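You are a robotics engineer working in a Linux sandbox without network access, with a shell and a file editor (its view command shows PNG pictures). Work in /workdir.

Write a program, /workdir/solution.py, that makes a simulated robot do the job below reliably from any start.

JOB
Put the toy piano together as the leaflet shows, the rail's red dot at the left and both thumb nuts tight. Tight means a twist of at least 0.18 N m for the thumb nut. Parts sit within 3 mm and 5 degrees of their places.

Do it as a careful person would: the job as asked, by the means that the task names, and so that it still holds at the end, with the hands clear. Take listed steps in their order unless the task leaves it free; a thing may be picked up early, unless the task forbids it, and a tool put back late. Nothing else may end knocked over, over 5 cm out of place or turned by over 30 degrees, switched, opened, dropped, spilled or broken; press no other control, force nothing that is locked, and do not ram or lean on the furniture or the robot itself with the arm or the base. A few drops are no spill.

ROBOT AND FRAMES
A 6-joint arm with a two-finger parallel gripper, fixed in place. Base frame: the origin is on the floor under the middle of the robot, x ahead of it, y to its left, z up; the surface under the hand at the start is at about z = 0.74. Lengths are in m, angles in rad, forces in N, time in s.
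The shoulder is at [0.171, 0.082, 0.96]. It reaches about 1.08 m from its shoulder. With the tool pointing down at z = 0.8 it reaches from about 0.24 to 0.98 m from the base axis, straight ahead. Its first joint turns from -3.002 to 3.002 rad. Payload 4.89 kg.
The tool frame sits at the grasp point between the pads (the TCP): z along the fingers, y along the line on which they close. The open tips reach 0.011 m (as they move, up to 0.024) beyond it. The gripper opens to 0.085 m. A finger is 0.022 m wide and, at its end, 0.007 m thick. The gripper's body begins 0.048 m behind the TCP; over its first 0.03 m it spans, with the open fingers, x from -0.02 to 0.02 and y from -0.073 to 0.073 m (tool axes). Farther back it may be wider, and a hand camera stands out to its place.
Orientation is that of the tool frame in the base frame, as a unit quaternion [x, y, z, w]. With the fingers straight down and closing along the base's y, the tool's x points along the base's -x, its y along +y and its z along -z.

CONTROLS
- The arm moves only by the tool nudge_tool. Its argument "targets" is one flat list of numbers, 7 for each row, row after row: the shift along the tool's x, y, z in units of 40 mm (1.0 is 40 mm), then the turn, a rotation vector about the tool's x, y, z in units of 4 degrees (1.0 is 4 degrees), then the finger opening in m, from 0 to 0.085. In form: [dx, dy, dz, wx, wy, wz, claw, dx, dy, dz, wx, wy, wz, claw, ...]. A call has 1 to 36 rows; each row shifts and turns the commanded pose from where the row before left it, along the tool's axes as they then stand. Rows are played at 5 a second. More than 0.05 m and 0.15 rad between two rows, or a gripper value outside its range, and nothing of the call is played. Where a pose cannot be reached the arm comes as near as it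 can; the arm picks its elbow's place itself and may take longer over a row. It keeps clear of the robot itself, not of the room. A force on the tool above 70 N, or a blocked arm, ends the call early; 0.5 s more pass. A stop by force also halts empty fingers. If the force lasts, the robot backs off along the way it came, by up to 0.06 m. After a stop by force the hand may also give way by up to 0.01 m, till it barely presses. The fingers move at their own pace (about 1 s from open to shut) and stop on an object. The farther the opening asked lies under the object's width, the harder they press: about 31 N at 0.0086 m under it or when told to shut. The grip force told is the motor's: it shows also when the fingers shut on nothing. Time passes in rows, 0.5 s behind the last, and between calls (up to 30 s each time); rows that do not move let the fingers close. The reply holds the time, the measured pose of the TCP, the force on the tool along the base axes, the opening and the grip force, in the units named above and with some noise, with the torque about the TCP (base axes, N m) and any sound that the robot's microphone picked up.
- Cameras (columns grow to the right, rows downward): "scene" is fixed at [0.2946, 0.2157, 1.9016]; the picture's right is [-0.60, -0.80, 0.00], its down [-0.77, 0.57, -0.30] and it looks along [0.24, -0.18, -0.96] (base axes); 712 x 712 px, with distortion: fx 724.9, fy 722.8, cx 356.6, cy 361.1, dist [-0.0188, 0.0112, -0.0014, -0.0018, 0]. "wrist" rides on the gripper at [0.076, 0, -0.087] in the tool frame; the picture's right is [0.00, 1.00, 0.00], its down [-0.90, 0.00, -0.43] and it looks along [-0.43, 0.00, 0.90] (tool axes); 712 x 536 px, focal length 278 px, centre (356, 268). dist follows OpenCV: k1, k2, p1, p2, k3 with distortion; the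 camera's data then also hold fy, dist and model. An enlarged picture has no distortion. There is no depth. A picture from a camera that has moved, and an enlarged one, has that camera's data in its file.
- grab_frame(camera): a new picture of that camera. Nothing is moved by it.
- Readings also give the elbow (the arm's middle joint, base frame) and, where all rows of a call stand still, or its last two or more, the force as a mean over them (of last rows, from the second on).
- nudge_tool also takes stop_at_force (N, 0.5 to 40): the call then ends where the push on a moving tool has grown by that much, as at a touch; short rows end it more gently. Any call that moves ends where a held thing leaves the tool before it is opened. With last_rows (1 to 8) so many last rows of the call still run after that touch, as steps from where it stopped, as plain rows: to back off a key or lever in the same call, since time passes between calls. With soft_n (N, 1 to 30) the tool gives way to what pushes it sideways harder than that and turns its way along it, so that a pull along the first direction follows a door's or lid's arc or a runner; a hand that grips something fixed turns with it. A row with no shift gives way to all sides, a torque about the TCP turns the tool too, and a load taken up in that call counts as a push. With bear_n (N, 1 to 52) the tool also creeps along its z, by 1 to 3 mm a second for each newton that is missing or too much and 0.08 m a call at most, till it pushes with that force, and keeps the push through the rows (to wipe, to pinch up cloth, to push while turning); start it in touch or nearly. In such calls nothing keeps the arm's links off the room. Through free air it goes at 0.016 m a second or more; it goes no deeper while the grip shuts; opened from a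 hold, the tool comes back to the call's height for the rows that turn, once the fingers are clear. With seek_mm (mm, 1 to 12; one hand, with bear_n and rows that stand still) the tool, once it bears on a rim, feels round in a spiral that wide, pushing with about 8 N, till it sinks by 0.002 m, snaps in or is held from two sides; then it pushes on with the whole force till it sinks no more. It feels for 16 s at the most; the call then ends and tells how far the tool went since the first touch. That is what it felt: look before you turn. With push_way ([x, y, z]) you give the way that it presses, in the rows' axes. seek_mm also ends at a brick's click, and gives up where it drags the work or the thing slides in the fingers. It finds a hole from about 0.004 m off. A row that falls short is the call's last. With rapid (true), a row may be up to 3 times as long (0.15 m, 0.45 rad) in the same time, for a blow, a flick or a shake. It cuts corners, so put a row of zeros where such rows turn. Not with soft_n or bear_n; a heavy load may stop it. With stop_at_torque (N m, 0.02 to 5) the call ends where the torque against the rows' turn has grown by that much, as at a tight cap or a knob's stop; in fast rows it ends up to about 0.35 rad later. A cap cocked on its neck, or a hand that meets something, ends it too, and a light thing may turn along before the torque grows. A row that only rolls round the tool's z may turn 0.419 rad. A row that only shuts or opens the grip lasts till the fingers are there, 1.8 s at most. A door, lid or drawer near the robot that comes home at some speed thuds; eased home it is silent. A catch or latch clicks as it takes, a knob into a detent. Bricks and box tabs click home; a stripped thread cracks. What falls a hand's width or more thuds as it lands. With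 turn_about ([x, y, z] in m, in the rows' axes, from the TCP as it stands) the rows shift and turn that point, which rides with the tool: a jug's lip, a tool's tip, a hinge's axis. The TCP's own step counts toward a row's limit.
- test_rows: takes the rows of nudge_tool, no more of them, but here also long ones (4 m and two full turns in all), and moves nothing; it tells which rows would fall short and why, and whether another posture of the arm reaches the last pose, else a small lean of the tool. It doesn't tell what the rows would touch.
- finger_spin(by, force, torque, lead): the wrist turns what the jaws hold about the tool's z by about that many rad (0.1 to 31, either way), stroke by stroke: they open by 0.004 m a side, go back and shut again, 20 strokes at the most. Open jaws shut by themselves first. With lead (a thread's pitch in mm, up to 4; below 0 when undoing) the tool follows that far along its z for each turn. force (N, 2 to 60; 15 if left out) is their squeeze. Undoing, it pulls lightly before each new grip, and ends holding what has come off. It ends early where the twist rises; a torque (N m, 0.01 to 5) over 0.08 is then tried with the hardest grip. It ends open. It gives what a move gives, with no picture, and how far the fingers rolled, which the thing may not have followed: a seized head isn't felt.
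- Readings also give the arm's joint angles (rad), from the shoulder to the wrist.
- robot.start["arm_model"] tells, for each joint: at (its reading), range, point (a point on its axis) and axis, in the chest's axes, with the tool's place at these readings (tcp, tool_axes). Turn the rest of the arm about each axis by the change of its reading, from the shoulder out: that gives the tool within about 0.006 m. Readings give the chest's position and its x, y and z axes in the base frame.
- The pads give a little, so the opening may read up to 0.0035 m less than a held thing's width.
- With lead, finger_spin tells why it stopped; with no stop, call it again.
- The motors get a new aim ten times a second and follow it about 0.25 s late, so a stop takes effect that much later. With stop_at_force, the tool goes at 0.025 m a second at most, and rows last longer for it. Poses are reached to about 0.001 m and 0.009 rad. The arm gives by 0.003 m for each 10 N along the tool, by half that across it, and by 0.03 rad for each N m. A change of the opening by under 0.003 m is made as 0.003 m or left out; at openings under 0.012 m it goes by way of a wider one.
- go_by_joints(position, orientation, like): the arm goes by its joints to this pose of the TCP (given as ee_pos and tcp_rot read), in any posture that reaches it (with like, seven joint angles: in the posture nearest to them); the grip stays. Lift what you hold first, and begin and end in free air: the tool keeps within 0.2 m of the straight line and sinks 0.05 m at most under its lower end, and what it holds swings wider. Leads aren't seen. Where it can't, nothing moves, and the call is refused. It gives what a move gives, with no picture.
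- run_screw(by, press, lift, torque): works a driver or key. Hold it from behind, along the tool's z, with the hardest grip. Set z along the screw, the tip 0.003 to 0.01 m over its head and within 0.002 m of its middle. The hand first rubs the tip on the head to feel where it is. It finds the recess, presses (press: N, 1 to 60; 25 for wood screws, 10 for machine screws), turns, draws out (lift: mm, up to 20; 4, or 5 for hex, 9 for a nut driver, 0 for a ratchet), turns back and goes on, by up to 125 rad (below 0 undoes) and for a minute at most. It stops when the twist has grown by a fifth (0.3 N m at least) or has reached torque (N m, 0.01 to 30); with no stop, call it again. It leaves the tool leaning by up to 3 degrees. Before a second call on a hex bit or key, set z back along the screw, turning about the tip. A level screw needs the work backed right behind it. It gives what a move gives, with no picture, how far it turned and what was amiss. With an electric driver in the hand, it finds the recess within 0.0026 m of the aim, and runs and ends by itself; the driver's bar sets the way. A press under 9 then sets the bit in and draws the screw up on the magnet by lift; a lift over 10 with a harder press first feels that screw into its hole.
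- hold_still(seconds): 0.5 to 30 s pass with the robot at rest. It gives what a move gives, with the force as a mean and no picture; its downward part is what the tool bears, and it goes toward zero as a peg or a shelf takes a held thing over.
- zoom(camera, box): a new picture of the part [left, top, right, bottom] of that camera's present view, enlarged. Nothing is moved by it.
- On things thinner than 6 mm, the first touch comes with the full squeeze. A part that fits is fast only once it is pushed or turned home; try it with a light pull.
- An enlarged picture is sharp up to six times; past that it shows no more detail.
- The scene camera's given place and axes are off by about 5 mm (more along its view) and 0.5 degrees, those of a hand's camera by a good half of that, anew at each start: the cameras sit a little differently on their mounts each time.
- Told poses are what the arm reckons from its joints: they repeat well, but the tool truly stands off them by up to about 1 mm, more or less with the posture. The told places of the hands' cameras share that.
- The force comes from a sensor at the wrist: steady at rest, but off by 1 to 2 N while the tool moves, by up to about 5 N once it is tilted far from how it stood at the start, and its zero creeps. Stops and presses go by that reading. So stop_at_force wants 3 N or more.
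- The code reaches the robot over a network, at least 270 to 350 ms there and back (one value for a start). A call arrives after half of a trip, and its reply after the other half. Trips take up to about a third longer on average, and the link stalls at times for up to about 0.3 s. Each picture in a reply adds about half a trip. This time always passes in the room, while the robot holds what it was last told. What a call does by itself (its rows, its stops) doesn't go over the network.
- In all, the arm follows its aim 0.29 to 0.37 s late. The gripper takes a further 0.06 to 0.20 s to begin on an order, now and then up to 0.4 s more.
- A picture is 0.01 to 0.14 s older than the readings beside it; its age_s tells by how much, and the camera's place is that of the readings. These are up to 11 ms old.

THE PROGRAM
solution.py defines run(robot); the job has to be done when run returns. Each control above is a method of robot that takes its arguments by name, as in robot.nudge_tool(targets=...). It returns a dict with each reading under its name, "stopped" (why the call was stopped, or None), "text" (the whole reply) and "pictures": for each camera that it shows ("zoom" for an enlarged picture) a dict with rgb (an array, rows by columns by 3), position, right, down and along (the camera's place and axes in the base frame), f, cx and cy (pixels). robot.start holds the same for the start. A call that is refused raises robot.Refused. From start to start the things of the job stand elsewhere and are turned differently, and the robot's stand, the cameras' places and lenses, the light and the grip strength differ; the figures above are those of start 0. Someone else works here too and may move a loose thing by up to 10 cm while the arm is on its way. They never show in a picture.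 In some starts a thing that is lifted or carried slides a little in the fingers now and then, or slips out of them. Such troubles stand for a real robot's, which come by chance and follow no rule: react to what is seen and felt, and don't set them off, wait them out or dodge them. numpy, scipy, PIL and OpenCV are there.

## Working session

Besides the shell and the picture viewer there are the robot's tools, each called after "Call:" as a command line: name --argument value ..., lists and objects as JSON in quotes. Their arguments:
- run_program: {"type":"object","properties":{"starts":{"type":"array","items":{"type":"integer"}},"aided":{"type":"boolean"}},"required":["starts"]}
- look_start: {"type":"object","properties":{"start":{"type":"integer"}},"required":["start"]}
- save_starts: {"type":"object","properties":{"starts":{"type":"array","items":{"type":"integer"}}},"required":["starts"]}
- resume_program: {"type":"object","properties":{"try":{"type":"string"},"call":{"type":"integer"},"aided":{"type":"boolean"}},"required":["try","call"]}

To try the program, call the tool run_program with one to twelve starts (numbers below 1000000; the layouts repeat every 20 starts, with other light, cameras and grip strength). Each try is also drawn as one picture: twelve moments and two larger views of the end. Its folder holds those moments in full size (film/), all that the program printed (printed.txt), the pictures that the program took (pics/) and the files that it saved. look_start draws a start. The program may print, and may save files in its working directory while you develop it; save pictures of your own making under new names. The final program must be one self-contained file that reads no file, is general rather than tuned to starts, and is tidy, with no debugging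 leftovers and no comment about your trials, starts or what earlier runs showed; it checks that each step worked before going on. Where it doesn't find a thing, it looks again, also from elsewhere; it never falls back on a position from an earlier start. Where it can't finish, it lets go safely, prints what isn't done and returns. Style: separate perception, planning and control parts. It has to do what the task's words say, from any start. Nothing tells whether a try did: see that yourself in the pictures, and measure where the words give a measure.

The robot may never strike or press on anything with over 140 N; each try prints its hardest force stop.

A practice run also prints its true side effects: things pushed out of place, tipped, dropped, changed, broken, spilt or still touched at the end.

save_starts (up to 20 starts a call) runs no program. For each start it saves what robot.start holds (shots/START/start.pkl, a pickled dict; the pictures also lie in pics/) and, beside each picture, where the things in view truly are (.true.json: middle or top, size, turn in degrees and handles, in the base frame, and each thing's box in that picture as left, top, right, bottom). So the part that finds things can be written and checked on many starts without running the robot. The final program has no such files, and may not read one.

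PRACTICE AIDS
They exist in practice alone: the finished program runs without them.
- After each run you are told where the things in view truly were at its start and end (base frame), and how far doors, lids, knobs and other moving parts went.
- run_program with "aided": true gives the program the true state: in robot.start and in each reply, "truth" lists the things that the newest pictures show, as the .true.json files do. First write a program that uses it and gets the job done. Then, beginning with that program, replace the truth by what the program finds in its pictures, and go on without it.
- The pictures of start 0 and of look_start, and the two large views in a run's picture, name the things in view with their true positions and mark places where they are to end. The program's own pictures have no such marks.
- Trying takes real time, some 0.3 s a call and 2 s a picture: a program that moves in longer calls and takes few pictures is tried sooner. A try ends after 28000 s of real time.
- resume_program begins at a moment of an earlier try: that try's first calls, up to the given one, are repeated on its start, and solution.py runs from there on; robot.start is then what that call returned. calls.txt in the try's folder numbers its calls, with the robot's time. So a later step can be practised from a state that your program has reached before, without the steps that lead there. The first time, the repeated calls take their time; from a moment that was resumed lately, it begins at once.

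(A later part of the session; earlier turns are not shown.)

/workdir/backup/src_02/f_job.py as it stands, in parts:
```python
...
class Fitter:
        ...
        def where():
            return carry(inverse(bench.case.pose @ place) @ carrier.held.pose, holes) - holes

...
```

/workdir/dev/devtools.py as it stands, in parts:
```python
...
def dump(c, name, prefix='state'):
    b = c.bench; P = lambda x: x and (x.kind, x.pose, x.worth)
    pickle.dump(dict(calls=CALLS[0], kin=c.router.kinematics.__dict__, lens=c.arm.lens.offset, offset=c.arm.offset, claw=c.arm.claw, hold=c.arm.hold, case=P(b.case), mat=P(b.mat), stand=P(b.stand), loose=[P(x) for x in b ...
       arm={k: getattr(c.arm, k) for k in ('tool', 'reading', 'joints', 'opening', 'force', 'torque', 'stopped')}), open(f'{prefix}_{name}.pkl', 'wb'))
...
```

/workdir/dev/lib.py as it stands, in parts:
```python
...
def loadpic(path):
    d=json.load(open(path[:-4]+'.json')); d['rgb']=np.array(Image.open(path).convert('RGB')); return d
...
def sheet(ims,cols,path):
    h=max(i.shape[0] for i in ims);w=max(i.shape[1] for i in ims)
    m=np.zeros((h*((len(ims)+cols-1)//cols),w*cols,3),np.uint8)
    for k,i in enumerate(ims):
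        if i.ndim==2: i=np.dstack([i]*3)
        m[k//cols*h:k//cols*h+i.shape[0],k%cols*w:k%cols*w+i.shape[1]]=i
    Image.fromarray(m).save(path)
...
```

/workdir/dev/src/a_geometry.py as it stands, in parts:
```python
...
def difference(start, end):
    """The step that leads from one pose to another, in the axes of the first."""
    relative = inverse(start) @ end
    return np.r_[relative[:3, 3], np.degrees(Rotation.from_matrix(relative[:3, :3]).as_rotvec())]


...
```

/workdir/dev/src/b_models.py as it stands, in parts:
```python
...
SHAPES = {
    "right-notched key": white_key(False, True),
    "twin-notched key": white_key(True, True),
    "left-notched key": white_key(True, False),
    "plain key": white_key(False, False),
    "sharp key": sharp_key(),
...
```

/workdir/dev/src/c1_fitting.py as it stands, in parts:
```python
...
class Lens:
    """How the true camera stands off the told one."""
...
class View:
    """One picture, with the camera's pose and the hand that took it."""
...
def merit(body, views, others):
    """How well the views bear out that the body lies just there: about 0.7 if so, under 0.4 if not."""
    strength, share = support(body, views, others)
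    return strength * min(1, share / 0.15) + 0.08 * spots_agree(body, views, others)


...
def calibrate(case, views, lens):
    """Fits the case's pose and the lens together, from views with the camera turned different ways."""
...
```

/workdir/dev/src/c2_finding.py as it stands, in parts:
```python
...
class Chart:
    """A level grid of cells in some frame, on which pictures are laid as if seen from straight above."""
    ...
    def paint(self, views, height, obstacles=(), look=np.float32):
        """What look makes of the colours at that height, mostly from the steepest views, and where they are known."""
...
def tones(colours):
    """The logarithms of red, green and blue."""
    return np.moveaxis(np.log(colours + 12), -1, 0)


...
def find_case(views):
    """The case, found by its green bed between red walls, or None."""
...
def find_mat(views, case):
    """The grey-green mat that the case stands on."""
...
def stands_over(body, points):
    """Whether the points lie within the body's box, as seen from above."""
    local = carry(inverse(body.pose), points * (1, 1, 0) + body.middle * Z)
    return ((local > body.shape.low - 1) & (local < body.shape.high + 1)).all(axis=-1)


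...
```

```bash
cd /workdir; sed -n 380,830p solution.py
```

```text
        return self.told @ self.lens.offset

    @property
    def eye(self):
        return self.pose[:3, 3]

    def project(self, points):
        local = carry(inverse(self.pose), points)
        return local[..., :2] / np.maximum(local[..., 2:], 1) * self.focal + self.centre

    def pixel_size(self, point):
        return max(10, (point - self.eye) @ self.pose[:3, 2]) / self.focal

    def frames(self, points):
        """Whether the points lie inside the picture."""
        pixels = self.project(points)
        return ((pixels > 3) & (pixels < np.array(self.rgb.shape[1::-1]) - 4)).all(axis=-1)

    def shows(self, points, obstacles=()):
        """Whether the points lie inside the picture and behind neither the hand nor an obstacle."""
        shown = self.frames(points)
        for body, margin in [(self.hand, 0.4)] + [(body, 0.3) for body in obstacles]:
            if shown.any():
                shown[shown] = ~body.hides(self.eye, points[shown], margin)
        return shown

    def colours(self, points, blur=0.6):
        """RGB at a 2-d array of points, smoothed over blur pixels."""
        pixels = np.clip(self.project(points), 0, np.array(self.rgb.shape[1::-1]) - 1).astype(np.float32)
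        margin = int(3 * blur) + 2
        low = np.maximum(pixels.min(axis=(0, 1)).astype(int) - margin, 0)
        high = pixels.max(axis=(0, 1)).astype(int) + margin
        patch = cv2.GaussianBlur(self.rgb[low[1]:high[1], low[0]:high[0]].astype(np.float32), (0, 0), blur)
        return cv2.remap(patch, pixels - low.astype(np.float32), None, cv2.INTER_LINEAR)


class Trace:
    """How sharply a picture changes across each visible edge point of a body, within reach on either side."""

    STEPS = 16

    def __init__(self, body, view, others, reach):
        shape, axes = body.shape, body.pose[:3, :3]
        points, along = carry(body.pose, shape.points), shape.along @ axes.T
        normals, sight = shape.normals @ axes.T, unit(points - view.eye)
        across = np.cross(sight, along)
        facing, crease = np.einsum("nij,nj->ni", normals, -sight), (normals[:, 0] * normals[:, 1]).sum(axis=1)
        blunt = (crease > 0.8) & (crease < 0.999) & (facing.min(axis=1) > 0)
        seen = (facing.max(axis=1) > 0.15) & ~blunt & (np.linalg.norm(across, axis=1) > 0.2)
        if seen.any():
            seen[seen] = view.shows(points[seen], others)
        if seen.any():
            seen[seen] = ~body.hides(view.eye, points[seen] + 0.2 * normals[seen].sum(axis=1), 0.05)
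        self.view, self.seen = view, seen
        self.points, self.across = points[seen], unit(across[seen])
        self.pixel = view.pixel_size(np.mean(self.points, axis=0) if seen.any() else body.middle)
        self.stride = max(reach / self.STEPS, self.pixel / 2)
        self.offsets = self.stride * np.arange(-self.STEPS, self.STEPS + 1)
        self.strength, self.weights = np.zeros((seen.sum(), len(self.offsets))), np.ones(seen.sum())
        if seen.any():
            self.measure(along[seen])
            self.weigh()

    def weigh(self):
        """Points on edges that run in a rare direction count for more."""
        flat = unit(self.across @ self.view.pose[:3, :2])
        samples = unit(ring(0, 0, 1, 36)[:18])
        likeness = (flat @ samples.T) ** 16
        crowd = (likeness @ likeness.sum(axis=0)) / likeness.sum(axis=1)
        self.weights = 1 / (crowd + 8)
        self.weights /= self.weights.mean()

    def measure(self, along):
        width = max(self.stride, self.pixel)
        half = round(width / self.stride)
        offsets = self.stride * np.arange(-self.STEPS - 4 * half, self.STEPS + 4 * half + 1)
        line = self.points[:, None] + offsets[:, None] * self.across[:, None]
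        lines = np.vstack([line + k * max(0.6, width) * along[:, None] for k in (-1, 0, 1)])
        colours = self.view.colours(lines, 0.6 * width / self.pixel).reshape(3, *line.shape).mean(axis=0)
        change = np.linalg.norm(colours[:, 2 * half:] - colours[:, :-2 * half], axis=2)
        beside = np.minimum(change[:, 6 * half:], change[:, :-6 * half])
        ridge = np.maximum(0, change[:, 3 * half:-3 * half] - beside)
        contrast = ridge / (colours[:, 4 * half:-4 * half].mean(axis=2) + 60)
        tallest = cv2.dilate(contrast, np.ones((1, 6 * half + 1)))
        self.strength = (contrast / (tallest + 1e-6)) ** 2 * tallest / (tallest + 0.06)

    def leverage(self, frame):
        """How far each point moves across its edge for a step, in the frame's axes."""
        arms = np.radians(np.cross(self.points - frame[:3, 3], self.across))
        return np.hstack([self.across @ frame[:3, :3], arms @ frame[:3, :3]])

    def at(self, moves):
        """The strength that each point (last axis) meets when it is moved."""
        column = np.rint(moves / self.stride).astype(int) + self.STEPS
        inside = (column >= 0) & (column <= 2 * self.STEPS)
        return self.strength[np.arange(len(self.points)), np.clip(column, 0, 2 * self.STEPS)] * inside * self.weights

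    def pull(self, moves, width):
        """Where the edges within about width (in strides) draw the moved points, and how firmly."""
        weights = self.strength * np.exp(-0.5 * ((self.offsets - moves[:, None]) / (width * self.stride)) ** 2)
        total = weights.sum(axis=1)
        firmness = self.weights * weights.max(axis=1, initial=0) ** 2 / (2 * self.stride + 0.3) ** 2
        return weights @ self.offsets / (total + 1e-9), firmness


def best_step(traces, levers, spread, reach):
    """The step that lays the most points on edges, by a random search that closes in."""
    random = np.random.default_rng(0)
    count = max(1, sum(len(lever) for lever in levers))
    information = sum(lever.T @ lever for lever in levers) / count / (reach / 2.5) ** 2 + np.diag(spread ** -2.0)
    mean, covariance = np.zeros(len(spread)), np.linalg.inv(information)
    for size in (1500, 500, 300, 200):
        steps = np.vstack([mean, random.multivariate_normal(mean, covariance, size)])
        score = sum(trace.at(steps @ lever.T).sum(axis=1) for trace, lever in zip(traces, levers)) / count
        best = steps[np.argsort(0.004 * ((steps / spread) ** 2).sum(axis=1) - score)[:12]]
        mean, covariance = best[0], 0.6 * np.cov(best.T) + 0.1 * covariance
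    return mean


def settled_step(traces, levers, spread, start, wanted):
    """The least-squares step near start; what the pictures leave open stays near the step wanted."""
    for width in (3, 2.5, 2, 2, 1.5, 1.5, 1.5):
        matrix, vector = np.diag(spread ** -2.0), wanted / spread ** 2
        for trace, lever in zip(traces, levers):
            goal, firmness = trace.pull(lever @ start, width)
            matrix, vector = matrix + lever.T * firmness @ lever, vector + lever.T * firmness @ goal
        start = np.linalg.solve(matrix, vector)
    return start


def fit(body, views, others, spread, reach, frame=None):
    """The body, moved to where its edges lie in the views.

    spread is how far it may be off along and about the axes of frame; reach is how far to look for edges.
    """
    frame = pose(body.middle) if frame is None else frame
    spread, moved, searching = np.array(spread, float), np.eye(4), True
    while True:
        guess = Body(body.kind, frame @ moved @ inverse(frame) @ body.pose, body.shape)
        traces = [Trace(guess, view, others, reach) for view in views]
        levers = [trace.leverage(frame @ moved) for trace in traces]
        start = best_step(traces, levers, spread, reach) if searching else np.zeros(6)
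        moved = moved @ step(settled_step(traces, levers, spread, start, difference(moved, np.eye(4))))
        if not searching and reach < max(2.0, 8 * min(trace.pixel for trace in traces)):
            return Body(body.kind, frame @ moved @ inverse(frame) @ body.pose, body.shape)
        reach, searching = reach / 2.5, reach > 12 and searching


def support(body, views, others):
    """The mean edge strength along the body's visible edges, and the share of its edge points that were seen."""
    traces = [Trace(body, view, others, 3.0) for view in views]
    middle = slice(Trace.STEPS - 1, Trace.STEPS + 2)
    strengths = np.concatenate([trace.weights * trace.strength[:, middle].max(axis=1) for trace in traces])
    return strengths.sum() / (len(strengths) + 5), np.any([trace.seen for trace in traces], axis=0).mean()


def spots_agree(body, views, others):
    """From -1 to 1: how well the body's visible spots show in the views."""
    votes = []
    for view, (poor, rich, normal, sign) in itertools.product(views, body.shape.spots):
        points = carry(body.pose, [poor, rich])
        if body.pose[:3, :3] @ normal @ unit(view.eye - points[0]) > 0.25 and view.shows(points, others).all():
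            red, _, blue = view.colours(points[None], max(0.4, 0.6 / view.pixel_size(points[0])))[0].T
            if body.shape.by_hue:
                blue = 255 * blue / (red + blue + 1)
            votes.append(sign * np.clip(6 * (blue[1] - blue[0]) / (blue[1] + 20) - 1, -1, 1))
    return np.mean(votes) if votes else 0.0


def merit(body, views, others):
    """How well the views bear out that the body lies just there: about 0.7 if so, under 0.4 if not."""
    strength, share = support(body, views, others)
    return strength * min(1, share / 0.15) + 0.08 * spots_agree(body, views, others)


def search(body, views, others, spread, frame, tries=10):
    """The best of several fits from scattered guesses. The nearer of two like fits wins."""
    random, spread = np.random.default_rng(0), np.array(spread, float)

    def attempt(start, scale, reach):
        guess = Body(body.kind, frame @ step(start) @ inverse(frame) @ body.pose, body.shape)
        found = fit(guess, views, others, scale * spread, reach, frame @ step(start))
        moved = difference(frame, found.pose @ inverse(body.pose) @ frame)
        found.worth = merit(found, views, others)
        return found.worth - 0.006 * ((moved / spread) ** 2).sum() - 0.03 * (scale > 0.2), moved, found

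    score = operator.itemgetter(0)
    best = max([attempt(np.zeros(6), 0.2, 3)]
               + [attempt(k / tries * spread * random.normal(size=6), 1, 8) for k in range(tries)], key=score)
    best = max([best] + [attempt(best[1] + 0.3 * spread * random.normal(size=6), 0.5, 5) for _ in range(tries // 2)],
               key=score)
    return best[2]


def calibrate(case, views, lens):
    """Fits the case's pose and the lens together, from views with the camera turned different ways."""
    case = fit(case, views, (), (12, 12, 6, 0.1, 0.1, 4), 30)
    spread = np.array([10, 10, 10, 0.05, 0.05, 3, 4, 4, 6, 0.6, 0.6, 0.6])
    for reach in (24, 18, 14, 10, 7, 5, 3, 3):
        frame = pose(case.middle)
        traces = [Trace(case, view, (), reach) for view in views]
        levers = [np.hstack([trace.leverage(frame), -trace.leverage(trace.view.pose)]) for trace in traces]
        upright = np.r_[0, 0, 0, np.degrees(np.cross(case.pose[:3, 2], Z))]
        change = settled_step(traces, levers, spread, np.zeros(12), np.r_[upright, difference(lens.offset, np.eye(4))])
        case = Body("case", frame @ step(change[:6]) @ inverse(frame) @ case.pose)
        lens.offset = lens.offset @ step(change[6:])
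    return case


# =============================================================================
# Perception: finding the case, the mat and the loose parts.
# =============================================================================

class Chart:
    """A level grid of cells in some frame, on which pictures are laid as if seen from straight above."""

    def __init__(self, frame, xs, ys, cell):
        self.frame, self.cell = frame, cell
        x, y = np.meshgrid(np.arange(*xs, cell), np.arange(*ys, cell))
        self.grid = np.dstack([x, y, np.zeros_like(x)]).astype(float)
        self.points = carry(frame, self.grid)

    def covers(self, point):
        return np.linalg.norm((self.points - point)[..., :2], axis=2).min() < self.cell

    def paint(self, views, height, obstacles=(), look=np.float32):
        """What look makes of the colours at that height, mostly from the steepest views, and where they are known."""
        points = self.points + np.multiply.outer(height, Z)
        sparse = points[::3, ::3]
        total, weights = np.zeros((1, 1, 1)), np.zeros(points.shape[:2])
        for view in views:
            shown = view.shows(sparse.reshape(-1, 3), obstacles).reshape(sparse.shape[:2])
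            steep = unit(view.eye - sparse)[..., 2].clip(0) ** 10
            weight = cv2.resize(cv2.erode(steep * shown, np.ones((3, 3))), weights.shape[::-1])
            blur = max(0.5, 0.5 * self.cell / view.pixel_size(sparse[shown].mean(axis=0))) if shown.any() else 1
            total = total + weight[..., None] * look(view.colours(points, blur))
            weights += weight
        return (total / (weights[..., None] + 1e-12)).astype(np.float32), weights > 1e-5

    def uncovered(self, bodies):
        """The cells over which none of the bodies stands."""
        free = np.ones(self.points.shape[:2], bool)
        for body in bodies:
            near = np.linalg.norm(self.points - body.middle, axis=2) < body.shape.radius + 80
            free[near] &= ~stands_over(body, self.points[near])
        return free

    def peaks(self, scores, headings, length, width, count):
        """The poses of the count best scores, no two of them within one bar."""
        found = []
        while len(found) < count and scores.max() > 0:
            cell = np.unravel_index(scores.argmax(), scores.shape)
            place = pose(self.grid[cell]) @ turn(Z, headings[cell])
            found.append(self.frame @ place)
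            scores[(np.abs(carry(inverse(place), self.grid))[..., :2] < (0.7 * length, width / 2 + 8)).all(axis=2)] = 0
        return found

    def outlines(self, layer_at, lying, count):
        """The count best places for a part that lies so about the origin, by the edges round its top faces.

        For a height over the part's foot, layer_at gives the two parts of the edge field and where the hue is right.
        """
        points, along = carry(lying.pose, lying.shape.points), lying.shape.along @ lying.pose[:3, :3].T
        on_top = (lying.shape.normals @ lying.pose[2, :3]).max(axis=1) > 0.99
        heights, reach = np.rint(points[:, 2] - points[:, 2].min()), int(lying.shape.radius / self.cell) + 1

        def gathered(channel, offsets, weights):
            total = 0
            for height in np.unique(heights[on_top]):
                level, kernel = on_top & (heights == height), np.zeros((2 * reach + 1, 2 * reach + 1), np.float32)
                cells = np.rint(offsets[level, 1::-1] / self.cell).astype(int) + reach
                np.add.at(kernel, tuple(cells.T), weights[level])
                total = total + cv2.filter2D(layer_at(height)[channel], -1, kernel)
            return total

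        best, headings = np.zeros((2, *self.points.shape[:2]))
        for angle in range(0, 360, 5):
            rim, across = carry(turn(Z, angle), points), -(carry(turn(Z, angle), along) @ (1, 1j, 0)) ** 2
            score = gathered(0, rim, across.real) + gathered(1, rim, across.imag)
            score *= gathered(2, 0.7 * rim, np.abs(across))
            headings[score > best] = angle
            best = np.maximum(best, score)
        return self.peaks(best, headings, 2 * lying.shape.radius, 0, count)

    def bars(self, feature, known, length, width, count):
        """The count best places for a bar in which feature stands out on all sides."""
        size = int(np.hypot(*feature.shape))
        long, wide, rim = (2 * round(mm / self.cell / 2) + 1 for mm in (length - 4, width - 3, 3))
        along, aside = (round((mm / 2 + 5) / self.cell) for mm in (length, width))
        filled = np.where(known, feature, np.median(feature[known])).astype(np.float32)
        best, headings = np.zeros(feature.shape, np.float32), np.zeros(feature.shape)
        for angle in np.arange(0, 180, np.clip(450 / length, 2, 6) if length > width else 45):
            matrix = cv2.getRotationMatrix2D((feature.shape[1] / 2, feature.shape[0] / 2), angle, 1)
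            matrix[:, 2] += (size - feature.shape[1]) / 2, (size - feature.shape[0]) / 2
            turned = cv2.warpAffine(filled, matrix, (size, size), borderMode=cv2.BORDER_REPLICATE)
            flank, end = cv2.blur(turned, (long, rim)), cv2.blur(turned, (rim, wide))
            around = np.array([np.roll(flank, aside, 0), np.roll(flank, -aside, 0),
                               np.roll(end, along, 1), np.roll(end, -along, 1)])
            contrast = cv2.blur(turned, (long, wide)) - (around.max(axis=0) + around.mean(axis=0)) / 2
            contrast = cv2.warpAffine(contrast, matrix, feature.shape[::-1], flags=cv2.WARP_INVERSE_MAP) * known
            headings[contrast > best] = angle
            best = np.maximum(best, contrast)
        return self.peaks(best, headings, length, width, count)


def tones(colours):
    """The logarithms of red, green and blue."""
    return np.moveaxis(np.log(colours + 12), -1, 0)


def edge_field(colours):
    """At each cell, the way across its edge as a complex number of twice that angle, of size 1 if it is distinct."""
    shades = np.log(colours + 40)
    slopes = cv2.Scharr(shades, -1, 1, 0) + 1j * cv2.Scharr(shades, -1, 0, 1)
    edges = (slopes ** 2).sum(axis=2) / 32 ** 2
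    size = np.abs(edges)
    crest = np.clip(size / (cv2.dilate(size, np.ones((3, 3))) + 1e-12) * 2 - 0.4, 0, 1)
    return edges / (size + 0.03 ** 2) * crest


def find_case(views):
    """The case, found by its green bed between red walls, or None."""
    chart = Chart(shift(z=TABLE_HEIGHT + MAT_THICKNESS), (-200, 1100), (-1000, 900), 3.0)
    colours, known = chart.paint(views, 25)
    red, green, _ = tones(colours)
    bed = np.clip(green - red, -0.6, 0.4)
    guesses = [Body("case", place @ turn(Z, angle) @ shift(y=35))
               for place in chart.bars(bed, known, 191, 123, 2) for angle in (0, 180)]
    fitted = [fit(guess, views, (), (12, 12, 3, 0.05, 0.05, 4), 24) for guess in guesses]
    best = max(fitted, key=lambda case: merit(case, views, ()), default=None)
    return best if best and merit(best, views, ()) > 0.5 else None


def relocate(piano, views):
    """The piano after a shove: it is fitted where its cheeks and its lid cover the most red."""
    tops = np.vstack([box((-114, -100, 100, 114), range(-100, 1, 20), [CHEEK_TOP]),
                      box(range(-116, 117, 29), (52, 99), [LID_TOP])])
    shoves = itertools.product(range(-120, 121, 8), range(-120, 121, 8), range(-30, 31, 5))
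    poses = np.array([piano.pose @ shift(x, y) @ turn(Z, angle) for x, y, angle in shoves])
    points = np.array([carry(where, tops) for where in poses])
    redness = sum(np.clip(blend(1, -1, 0)(*tones(view.colours(points))), 0, 0.8) * view.frames(points)
                  for view in views)
    guesses = [Body("case", where, piano.shape) for where in poses[np.argsort(-redness.mean(axis=1))[:6]]]
    return max((fit(guess, views, (), (8, 8, 0.3, 0.02, 0.02, 3), 16) for guess in guesses),
               key=lambda found: merit(found, views, ()))


def find_mat(views, case):
    """The grey-green mat that the case stands on."""
    chart = Chart(case.pose, (-640, 640), (-320, 280), 4.0)
    colours, known = chart.paint(views, 0, [case])
    red, green, blue = tones(colours)
    coolness = np.where(known, np.clip((green + blue) / 2 - red, -0.3, 0), -0.3 * ~stands_over(case, chart.points))
    size = (SHAPES["mat"].high - SHAPES["mat"].low)[:2] / chart.cell
    middle = chart.points.reshape(-1, 3)[cv2.blur(coolness, tuple(size.astype(int))).argmax()]
    return fit(Body("mat", pose(middle, case.pose[:3, :3])), views, [case], (10, 10, 0.3, 0.02, 0.02, 2), 24)


SURE, LIKELY = 0.7, 0.5
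WHITE_KEYS = ("right-notched key", "twin-notched key", "left-notched key", "plain key")


class Family:
    """Parts that look alike from afar.

    How many there are, the worth that leaves no doubt, which tones they may have, the ways they can lie,
    and the bars that they show as: (height, length, width, feature).
    """

    def __init__(self, kinds, count, sure, hue, lies, bars):
        self.kinds, self.count, self.sure, self.hue, self.lies, self.bars = kinds, count, sure, hue, lies, bars


def mottle(red, green, blue):
    return np.minimum(1, 3 * sum(np.hypot(*np.gradient(hue)) for hue in (red - blue, green - blue, red - green)))


def darkness(red, green, blue):
    return np.clip(np.median(green) - green, 0, 1.2)


def warmth(red, green, blue):
    """How much warmer than the cool parts of the chart, whatever the colour cast."""
    return sum(np.clip((hue - np.percentile(hue, 20)) / full, 0, 1)
               for hue, full in ((red - green, 0.15), (red - blue, 0.4)))


def local_warmth(red, green, blue):
    return sum(np.clip((hue - cv2.blur(hue, (41, 41))) / full, -1, 1)
               for hue, full in ((red - green, 0.07), (red - blue, 0.18)))


def blend(*shares):
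    """The feature that is a weighted sum of the three tones."""
    return lambda *colour: np.tensordot(shares, colour, 1)


def is_ivory(red, green, blue):
    return (green > 4.6) & (abs(red - green - 0.04) < 0.1) & (abs(green - blue - 0.07) < 0.13)


def is_black(red, green, blue):
    return (green < 4.6) & (abs(red - green - 0.08) < 0.22)


def is_brass(red, green, blue):
    return (green - blue > 0.55) & (red - green < 0.7)


def is_wood(red, green, blue):
    return (green > 4.4) & (abs(red - green - 0.1) < 0.2)


RAIL_LIES = [shift(x=x) @ turn(X, roll) for x in range(-36, 37, 12) for roll in (0, 90)]
KEY_LIES = [turn(Z, 90) @ turn(Y, roll) for roll in (0, 90, -90)]
NUT_LIES = [np.eye(4), turn(Z, 15), turn(X, 180)] + [turn(Z, way) @ turn(X, tilt)
                                                     for tilt in (30, 60, 90) for way in range(0, 180, 30)]
FAMILIES = [
    Family(("rail",), 1, 0.75, is_wood, RAIL_LIES, [(12, 240, 27, mottle), (12, 238, 24, blend(1, 0, 1))]),
    Family(WHITE_KEYS, 8, 0.8, is_ivory, KEY_LIES, [(16, 120, 19, blend(0, 0, 1))]),
    Family(("sharp key",), 5, 0.65, is_black, KEY_LIES,
           [(14, 75, 13, darkness), (12, 76, 21, darkness), (6, 72, 28, darkness)]),
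    Family(("thumb nut",), 2, 0.7, is_brass, NUT_LIES, [(12, 23, 23, blend(1, 0, -2))]),
    Family(("music rest",), 1, 0.65, is_wood, [np.eye(4), turn(X, 90)],
           [(12, 122, 21, warmth), (40, 118, 36, warmth), (12, 122, 21, local_warmth),
            (73, 90, 6, blend(1, 0, 0)), (4, 110, 72, blend(1, 0, 0))]),
]


def family_of(kind):
    return next(family for family in FAMILIES if kind in family.kinds)


def laid_down(body, mat):
    """The body, raised or lowered and tilted till it rests on the mat, on the table or across the mat's edge."""
    poses = [pose(body.middle) @ step((0, 0, 0, *tilt, 0)) @ pose(-body.middle) @ body.pose
             for angle in np.arange(-12, 12.1, 1.5) for tilt in angle * long_axis(body)[[1, 0]][None] * (1, -1)]
    lifts = []
    for where in poses:
        points = carry(inverse(mat.pose) @ where, body.shape.points)
        over = ((points > mat.shape.low) & (points < mat.shape.high))[:, :2].all(axis=1)
        lifts.append((np.where(over, 0, -MAT_THICKNESS) - points[:, 2]).max())
    best = np.argmin(lifts)
    return Body(body.kind, shift(z=lifts[best]) @ poses[best], body.shape)


def long_axis(body):
    """The level direction in which the body is longest."""
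    return np.r_[np.linalg.svd((body.corners - body.middle)[:, :2])[2][0], 0]
```

```bash
cd /workdir; cat dev/lib.py; cat runs/042_start508/pics/016_zoom.json; ls dev; ls runs | tail -60 | tr '\n' ' '
```

```text
import glob,json,sys,time,pickle,os
from PIL import Image
exec(compile(''.join(open(f).read() for f in sorted(glob.glob('/workdir/dev/src/[a-f]*.py'))),'lib','exec'))
np.set_printoptions(suppress=True,precision=2,linewidth=170)
def loadpic(path):
    d=json.load(open(path[:-4]+'.json')); d['rgb']=np.array(Image.open(path).convert('RGB')); return d
def truth(k):
    out={}
    for f in glob.glob(f'/workdir/shots/{k%20}/pics/*.true.json'):
        for t in json.load(open(f))['things']: out[tuple(t['centre'])]=t
    return list(out.values())
def true_case(k):
    t=[t for t in truth(k) if 'case' in t['name']][0]
    return Body('case',shift(t['centre'][0]*1000,t['centre'][1]*1000,t['foot_top_z'][0]*1000)@turn(Z,t['yaw']))
def overlay(view,bodies,others=(),scale=1,crop=None):
    im=cv2.resize(view.rgb,None,fx=scale,fy=scale,interpolation=cv2.INTER_CUBIC)
    for b in bodies:
        t=Trace(b,view,[o for o in others if o is not b],3.0)
        s=t.strength[:,15:18].max(1) if len(t.points) else []
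        for u,q in zip(view.project(t.points),s):
            cv2.circle(im,tuple((((u+.5)*scale-.5)*16).astype(int)),14,(0,255,255) if q>.3 else (255,0,255),-1,cv2.LINE_AA,4)
    return im
def sheet(ims,cols,path):
    h=max(i.shape[0] for i in ims);w=max(i.shape[1] for i in ims)
    m=np.zeros((h*((len(ims)+cols-1)//cols),w*cols,3),np.uint8)
    for k,i in enumerate(ims):
        if i.ndim==2: i=np.dstack([i]*3)
        m[k//cols*h:k//cols*h+i.shape[0],k%cols*w:k%cols*w+i.shape[1]]=i
    Image.fromarray(m).save(path)
def survey_data(k):
    d=[d for d in sorted(glob.glob(f'/workdir/runs/*_start{k}')) if os.path.exists(d+'/cal.pkl') or os.path.exists(d+'/state_survey.pkl')][-1]; lens=Lens()
    if os.path.exists(d+'/cal.pkl'): C,lens.offset,_=pickle.load(open(d+'/cal.pkl','rb'))
    else: s=pickle.load(open(d+'/state_survey.pkl','rb')); C,lens.offset=s['case'][1],s['lens']
    return Body('case',C),[View(loadpic(f),85.1,lens) for f in sorted(glob.glob(d+'/pics/*zoom.png'))[:17]]
def picpath(run,call):
    d=glob.glob(f'/workdir/runs/{run}*')[0] if not run.startswith('/') else run
    calls=sorted(int(os.path.basename(f)[5:-4]) for f in glob.glob(d+'/shot_*.pkl'))
    fs=sorted(glob.glob(d+'/pics/*.png'),key=lambda f:int(os.path.basename(f).split('_')[0])); fs=[f for f in fs if not os.path.basename(f).startswith('000')]
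    return fs[len(fs)-len(calls)+calls.index(call)]
def state(run,name):
    d=glob.glob(f'/workdir/runs/{run}*')[0]
    s=pickle.load(open(f'{d}/state_{name}.pkl','rb')) if isinstance(name,str) else pickle.load(open(f'{d}/shot_{name}.pkl','rb'))
    def B(t):
        if t is None: return None
        b=Body(t[0],t[1]); b.worth=t[2]; return b
    b=Bench(); b.case=B(s['case']); b.mat=B(s['mat']); b.stand=B(s['stand']); b.loose=[B(x) for x in s['loose']]; [b.add_seated(*t) for t in s['seated']]
    b.lens=Lens(); b.lens.offset=s['lens']; b.load=B(s['load']); b.width=s['width']; b.opening=s['width'] or s['arm']['opening']
    b.kin=Kinematics.__new__(Kinematics); b.kin.__dict__.update(s['kin']); b.arm=s['arm']; return b
def shot(run,call):
    b=state(run,call); return b,View(loadpic(picpath(run,call)),b.opening,b.lens)
{"position": [0.5189, -0.5895, 1.0865], "right": [0.42, 0.9074, -0.0055], "down": [0.8976, -0.4146, 0.1498], "along": [0.1337, -0.0679, -0.9887], "f": 443.4, "cx": 395.9, "cy": 414.8, "age_s": 0.079}ba.py
basic.py
build.sh
cal.pkl
calib.py
collect.py
devtools.py
finalize.py
lib.py
mont.py
pics.py
resume.sh
resume.txt
resume_code.txt
src
summ.py
x1.py
x10.py
x2.py
x3.py
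x4.py
x5.py
x6.py
x7.py
x8.py
x9.py
032_start414 032_start415 032_start416 032_start417 032_start418 032_start419 032_start425 032_start428 033_start428 034_start428 035_start428 036_start428 037_start428 038_start428 039_start440 039_start441 039_start442 039_start443 039_start444 039_start445 039_start446 039_start447 039_start448 039_start449 039_start455 039_start456 040_start450 040_start451 040_start452 040_start453 040_start454 040_start457 040_start458 040_start459 040_start460 040_start461 040_start462 040_start463 041_start470 041_start471 041_start472 041_start473 041_start474 041_start475 041_start476 041_start477 041_start478 041_start479 042_start500 042_start501 042_start502 042_start503 042_start504 042_start505 042_start506 042_start507 042_start508 042_start509 042_start510 042_start511 
```

```bash
cd /workdir/dev; cat > /tmp/m508.py <<'E'
import sys; sys.path.insert(0,'/workdir/dev')
from lib import *
def load(d):
    lens=Lens(); fs=sorted(glob.glob(d+'/pics/*.png'))
    w=[f for f in fs if 'wrist' in f and not f.endswith('000_wrist.png')]
    z=[f for f in fs if 'zoom' in f]
    first=[f for f in w if os.path.basename(f)<os.path.basename(z[0])]
    case=find_case([View(loadpic(f),85.1,lens) for f in first])
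    vs=[View(loadpic(f),85.1,lens) for f in z[:17]]
    case=calibrate(case,vs[:5],lens)
    return case,vs[5:]
if __name__=='__main__':
    case,views=load('/workdir/runs/042_start508')
    print(case.middle)
    mat=find_mat(views,case)
    print(difference(case.pose,mat.pose))
    chart = Chart(case.pose, (-640, 640), (-320, 280), 4.0)
    colours, known = chart.paint(views, 0, [case])
    red, green, blue = tones(colours)
    cool=(green+blue)/2-red
    coolness = np.where(known, np.clip((green + blue) / 2 - red, -0.3, 0), -0.3 * ~stands_over(case, chart.points))
    size = (SHAPES["mat"].high - SHAPES["mat"].low)[:2] / chart.cell
    bl=cv2.blur(coolness, tuple(size.astype(int)))
    print(np.unravel_index(bl.argmax(),bl.shape),bl.shape,bl.max())
    R=lambda a: cv2.resize(np.clip(a,0,255).astype(np.uint8)[::-1],None,fx=2,fy=2)
    sheet([R(colours),R((cool+.4)*400),R((coolness+.3)*800),R((bl+.3)*800)],2,'/tmp/o.png')
E
python3 /tmp/m508.py
```

```text
[ 463.49 -561.33  818.8 ]
[567.42 -10.58  -0.06  -0.    -0.     0.08]
(np.int64(78), np.int64(308)) (150, 320) -0.0016646789467853393
```

View /tmp/o.png

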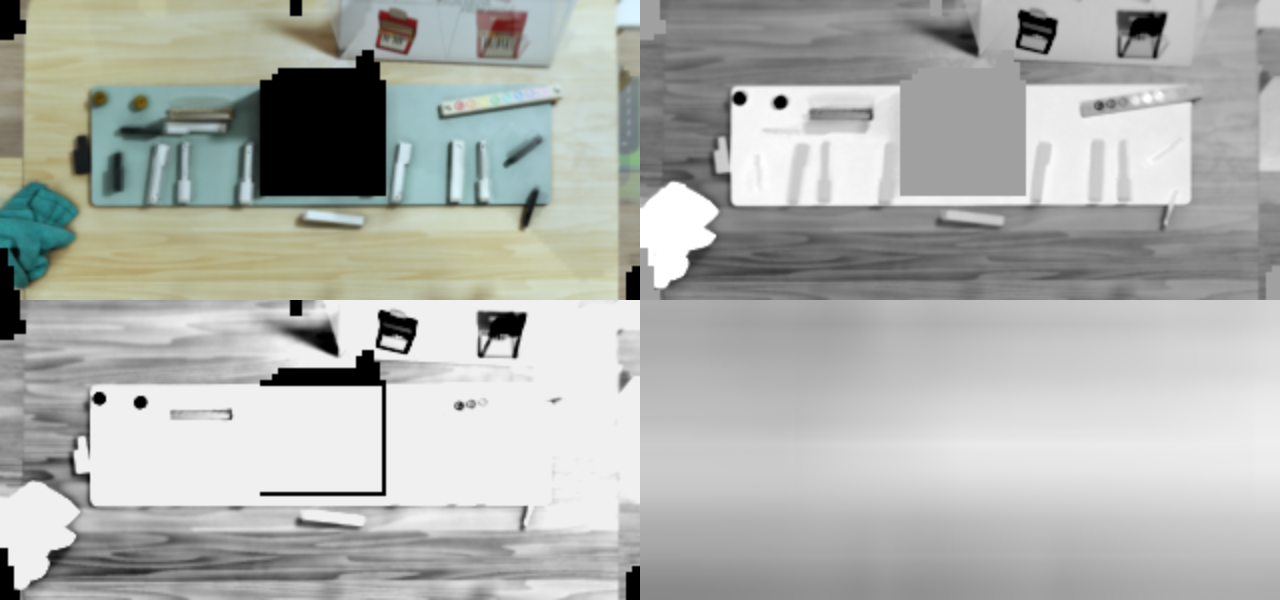

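```bash
cd /workdir/dev; nproc; cat > /tmp/mall.py <<'E'
import sys; sys.path.insert(0,'/workdir/dev'); sys.path.insert(0,'/tmp')
import os; os.environ['OMP_NUM_THREADS']='1'; os.environ['OPENBLAS_NUM_THREADS']='1'
from m508 import *
cv2.setNumThreads(1)
from multiprocessing import Pool
def work(d):
    try:
        case,views=load(d)
    except Exception as e:
        return d,None
    pickle.dump((case.pose,views[0].lens.offset),open(f'/tmp/cal_{os.path.basename(d)}.pkl','wb'))
    mat=find_mat(views,case)
    chart = Chart(case.pose, (-440, 440), (-100, 100), 4.0)
    colours, known = chart.paint(views, 0, [case])
    r,g,b=tones(colours)
    return d,(difference(case.pose,mat.pose)[[0,1,5]],round(merit(mat,views,[case]),2),np.median(g[known]).round(2),np.median((r-g)[known]).round(3),np.median((g-b)[known]).round(3))
if __name__=='__main__':
    ds={}
    for d in sorted(glob.glob('/workdir/runs/*_start*')):
        if len(glob.glob(d+'/pics/*zoom.png'))>=17 and len(glob.glob(d+'/pics/00[1-9]_wrist.png'))>=1 and int(os.path.basename(d)[:3])>=12: ds[int(d.split('start')[1])]=d
    with Pool(os.cpu_count()) as p:
        out=p.map(work,list(ds.values()),1)
    pickle.dump(out,open('/tmp/mall.pkl','wb'))
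    for d,o in out: print(os.path.basename(d),*(o or ['-']))
E
time timeout 570 python3 /tmp/mall.py
```

```text
2
028_start400 [  0.08 -11.75  -0.06] 0.53 5.08 -0.061 0.082
028_start401 [ -1.9  -12.49  -0.57] 0.45 5.2 -0.146 0.011
028_start402 [  0.17 -12.05   0.15] 0.57 5.07 -0.093 0.117
028_start403 [ -0.06 -11.85  -0.14] 0.55 5.15 -0.05 0.131
028_start404 [  0.19 -11.72  -0.01] 0.57 5.08 -0.027 0.192
028_start405 [ -0.1  -11.86  -0.01] 0.6 4.99 -0.131 0.069
028_start406 [  0.1  -11.93   0.14] 0.58 5.03 -0.118 0.053
028_start407 [ -0.03 -11.64  -0.03] 0.53 5.11 -0.095 0.088
028_start408 [  0.09 -11.93   0.21] 0.51 5.03 -0.091 0.102
028_start409 [  0.08 -11.7   -0.  ] 0.51 5.14 -0.054 0.126
032_start410 [  0.44 -11.93   0.09] 0.58 5.0 -0.065 0.106
032_start411 [  0.71 -11.93   0.31] 0.48 5.06 -0.074 0.107
032_start412 [  0.56 -12.59   0.32] 0.42 5.05 -0.098 0.115
032_start413 [  0.43 -11.76   0.14] 0.55 5.09 -0.103 0.045
032_start414 [  0.61 -12.49   0.43] 0.44 5.16 -0.091 0.099
032_start415 [  0.41 -11.79   0.16] 0.53 5.05 -0.044 0.133
032_start416 [  0.37 -11.8    0.16] 0.55 5.11 -0.083 0.079
032_start417 [ -0.07 -11.71  -0.11] 0.56 5.26 -0.07 0.123
032_start418 [  0.95 -12.39   0.32] 0.44 4.95 -0.107 0.12
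032_start419 [ -0.2  -11.79  -0.09] 0.58 5.13 -0.109 0.085
032_start425 [  0.46 -11.54   0.15] 0.51 5.26 -0.086 0.053
032_start428 [  0.68 -11.85   0.34] 0.49 5.04 -0.112 0.049
039_start440 [ -0.01 -11.82   0.17] 0.55 5.0 -0.127 0.124
039_start441 [  0.08 -11.72  -0.02] 0.59 5.03 -0.088 0.11
039_start442 [ -0.12 -11.82   0.17] 0.64 5.05 -0.071 0.171
039_start443 [  0.5  -11.88   0.19] 0.51 5.34 -0.04 0.089
039_start444 [ -0.25 -12.06  -0.18] 0.5 5.14 -0.075 0.073
039_start445 [  0.41 -11.6    0.09] 0.56 5.2 -0.048 0.091
039_start446 [  0.41 -11.75   0.08] 0.56 5.06 -0.095 0.119
039_start447 [  0.11 -11.85   0.15] 0.56 5.19 -0.083 0.086
039_start448 [  0.7  -11.87   0.27] 0.55 5.04 -0.074 0.126
039_start449 [ -0.06 -11.63   0.01] 0.53 5.0 -0.066 0.104
039_start455 [  0.32 -11.52   0.14] 0.54 5.13 -0.154 0.054
039_start456 [  0.23 -11.91   0.07] 0.53 5.11 -0.049 0.086
040_start450 [  0.01 -12.04  -0.01] 0.57 5.23 -0.047 0.098
040_start451 [ -0.1  -11.8   -0.16] 0.54 5.15 -0.046 0.166
040_start452 [ -0.1  -11.76   0.1 ] 0.57 5.04 -0.123 0.078
040_start453 [  0.09 -11.69   0.15] 0.55 5.09 -0.062 0.11
040_start454 [  0.15 -11.68  -0.1 ] 0.53 5.14 -0.048 0.147
040_start457 [  0.62 -12.28   0.35] 0.5 5.07 -0.117 0.079
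040_start458 [  0.85 -12.25   0.46] 0.42 4.92 -0.109 0.077
040_start459 [ -0.02 -11.6   -0.09] 0.56 5.2 -0.137 0.097
040_start460 [ -0.18 -12.08  -0.16] 0.56 5.14 -0.108 0.121
040_start461 [ -0.11 -11.87   0.07] 0.56 5.1 -0.062 0.144
040_start462 [  0.02 -11.93  -0.18] 0.55 5.04 -0.086 0.094
040_start463 [ -0.63 -13.    -0.49] 0.45 5.13 -0.046 0.125
041_start470 [  0.69 -12.14   0.35] 0.49 5.22 -0.096 0.095
041_start471 [ -0.23 -11.5    0.03] 0.52 5.06 -0.067 0.087
041_start472 [ -0.08 -11.73   0.14] 0.55 5.04 -0.127 0.075
041_start473 [  0.16 -11.83   0.04] 0.54 5.08 -0.088 0.065
041_start474 [ -0.5  -11.89  -0.08] 0.57 5.01 -0.089 0.095
041_start475 [  0.16 -11.81   0.09] 0.55 4.9 -0.079 0.118
041_start476 [  0.12 -12.01  -0.  ] 0.61 4.92 -0.109 0.123
041_start477 [ -0.69 -11.78  -0.15] 0.53 5.25 0.021 0.106
041_start478 [  0.37 -12.12   0.1 ] 0.56 5.16 -0.071 0.141
041_start479 [  0.36 -12.05   0.05] 0.57 5.15 -0.066 0.082
042_start500 [ -0.26 -11.82  -0.13] 0.56 5.01 -0.08 0.124
042_start501 [  0.04 -11.79  -0.11] 0.56 5.06 -0.081 0.131
042_start502 [ -0.69 -11.83  -0.19] 0.58 5.12 -0.117 0.087
042_start503 [  0.35 -11.82   0.1 ] 0.55 5.06 0.018 0.139
042_start504 [ -0.02 -11.92  -0.1 ] 0.54 5.19 -0.115 0.015
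042_start505 [  0.19 -12.     0.08] 0.57 5.04 -0.109 0.102
042_start506 [ -0.8  -12.6   -0.37] 0.45 4.97 -0.101 0.099
042_start507 [ -0.51 -12.05  -0.24] 0.5 5.03 -0.069 0.099
042_start508 [567.42 -10.58   0.08] 0.36 5.21 -0.189 0.006
042_start509 [ -0.47 -12.46  -0.35] 0.44 5.16 -0.043 0.152
042_start510 [ -0.14 -11.73  -0.05] 0.58 5.2 -0.085 0.093
042_start511 [ -0.75 -12.64  -0.39] 0.47 5.1 -0.124 0.077
real	2m49.035s
user	4m47.231s
sys	0m6.715s
```

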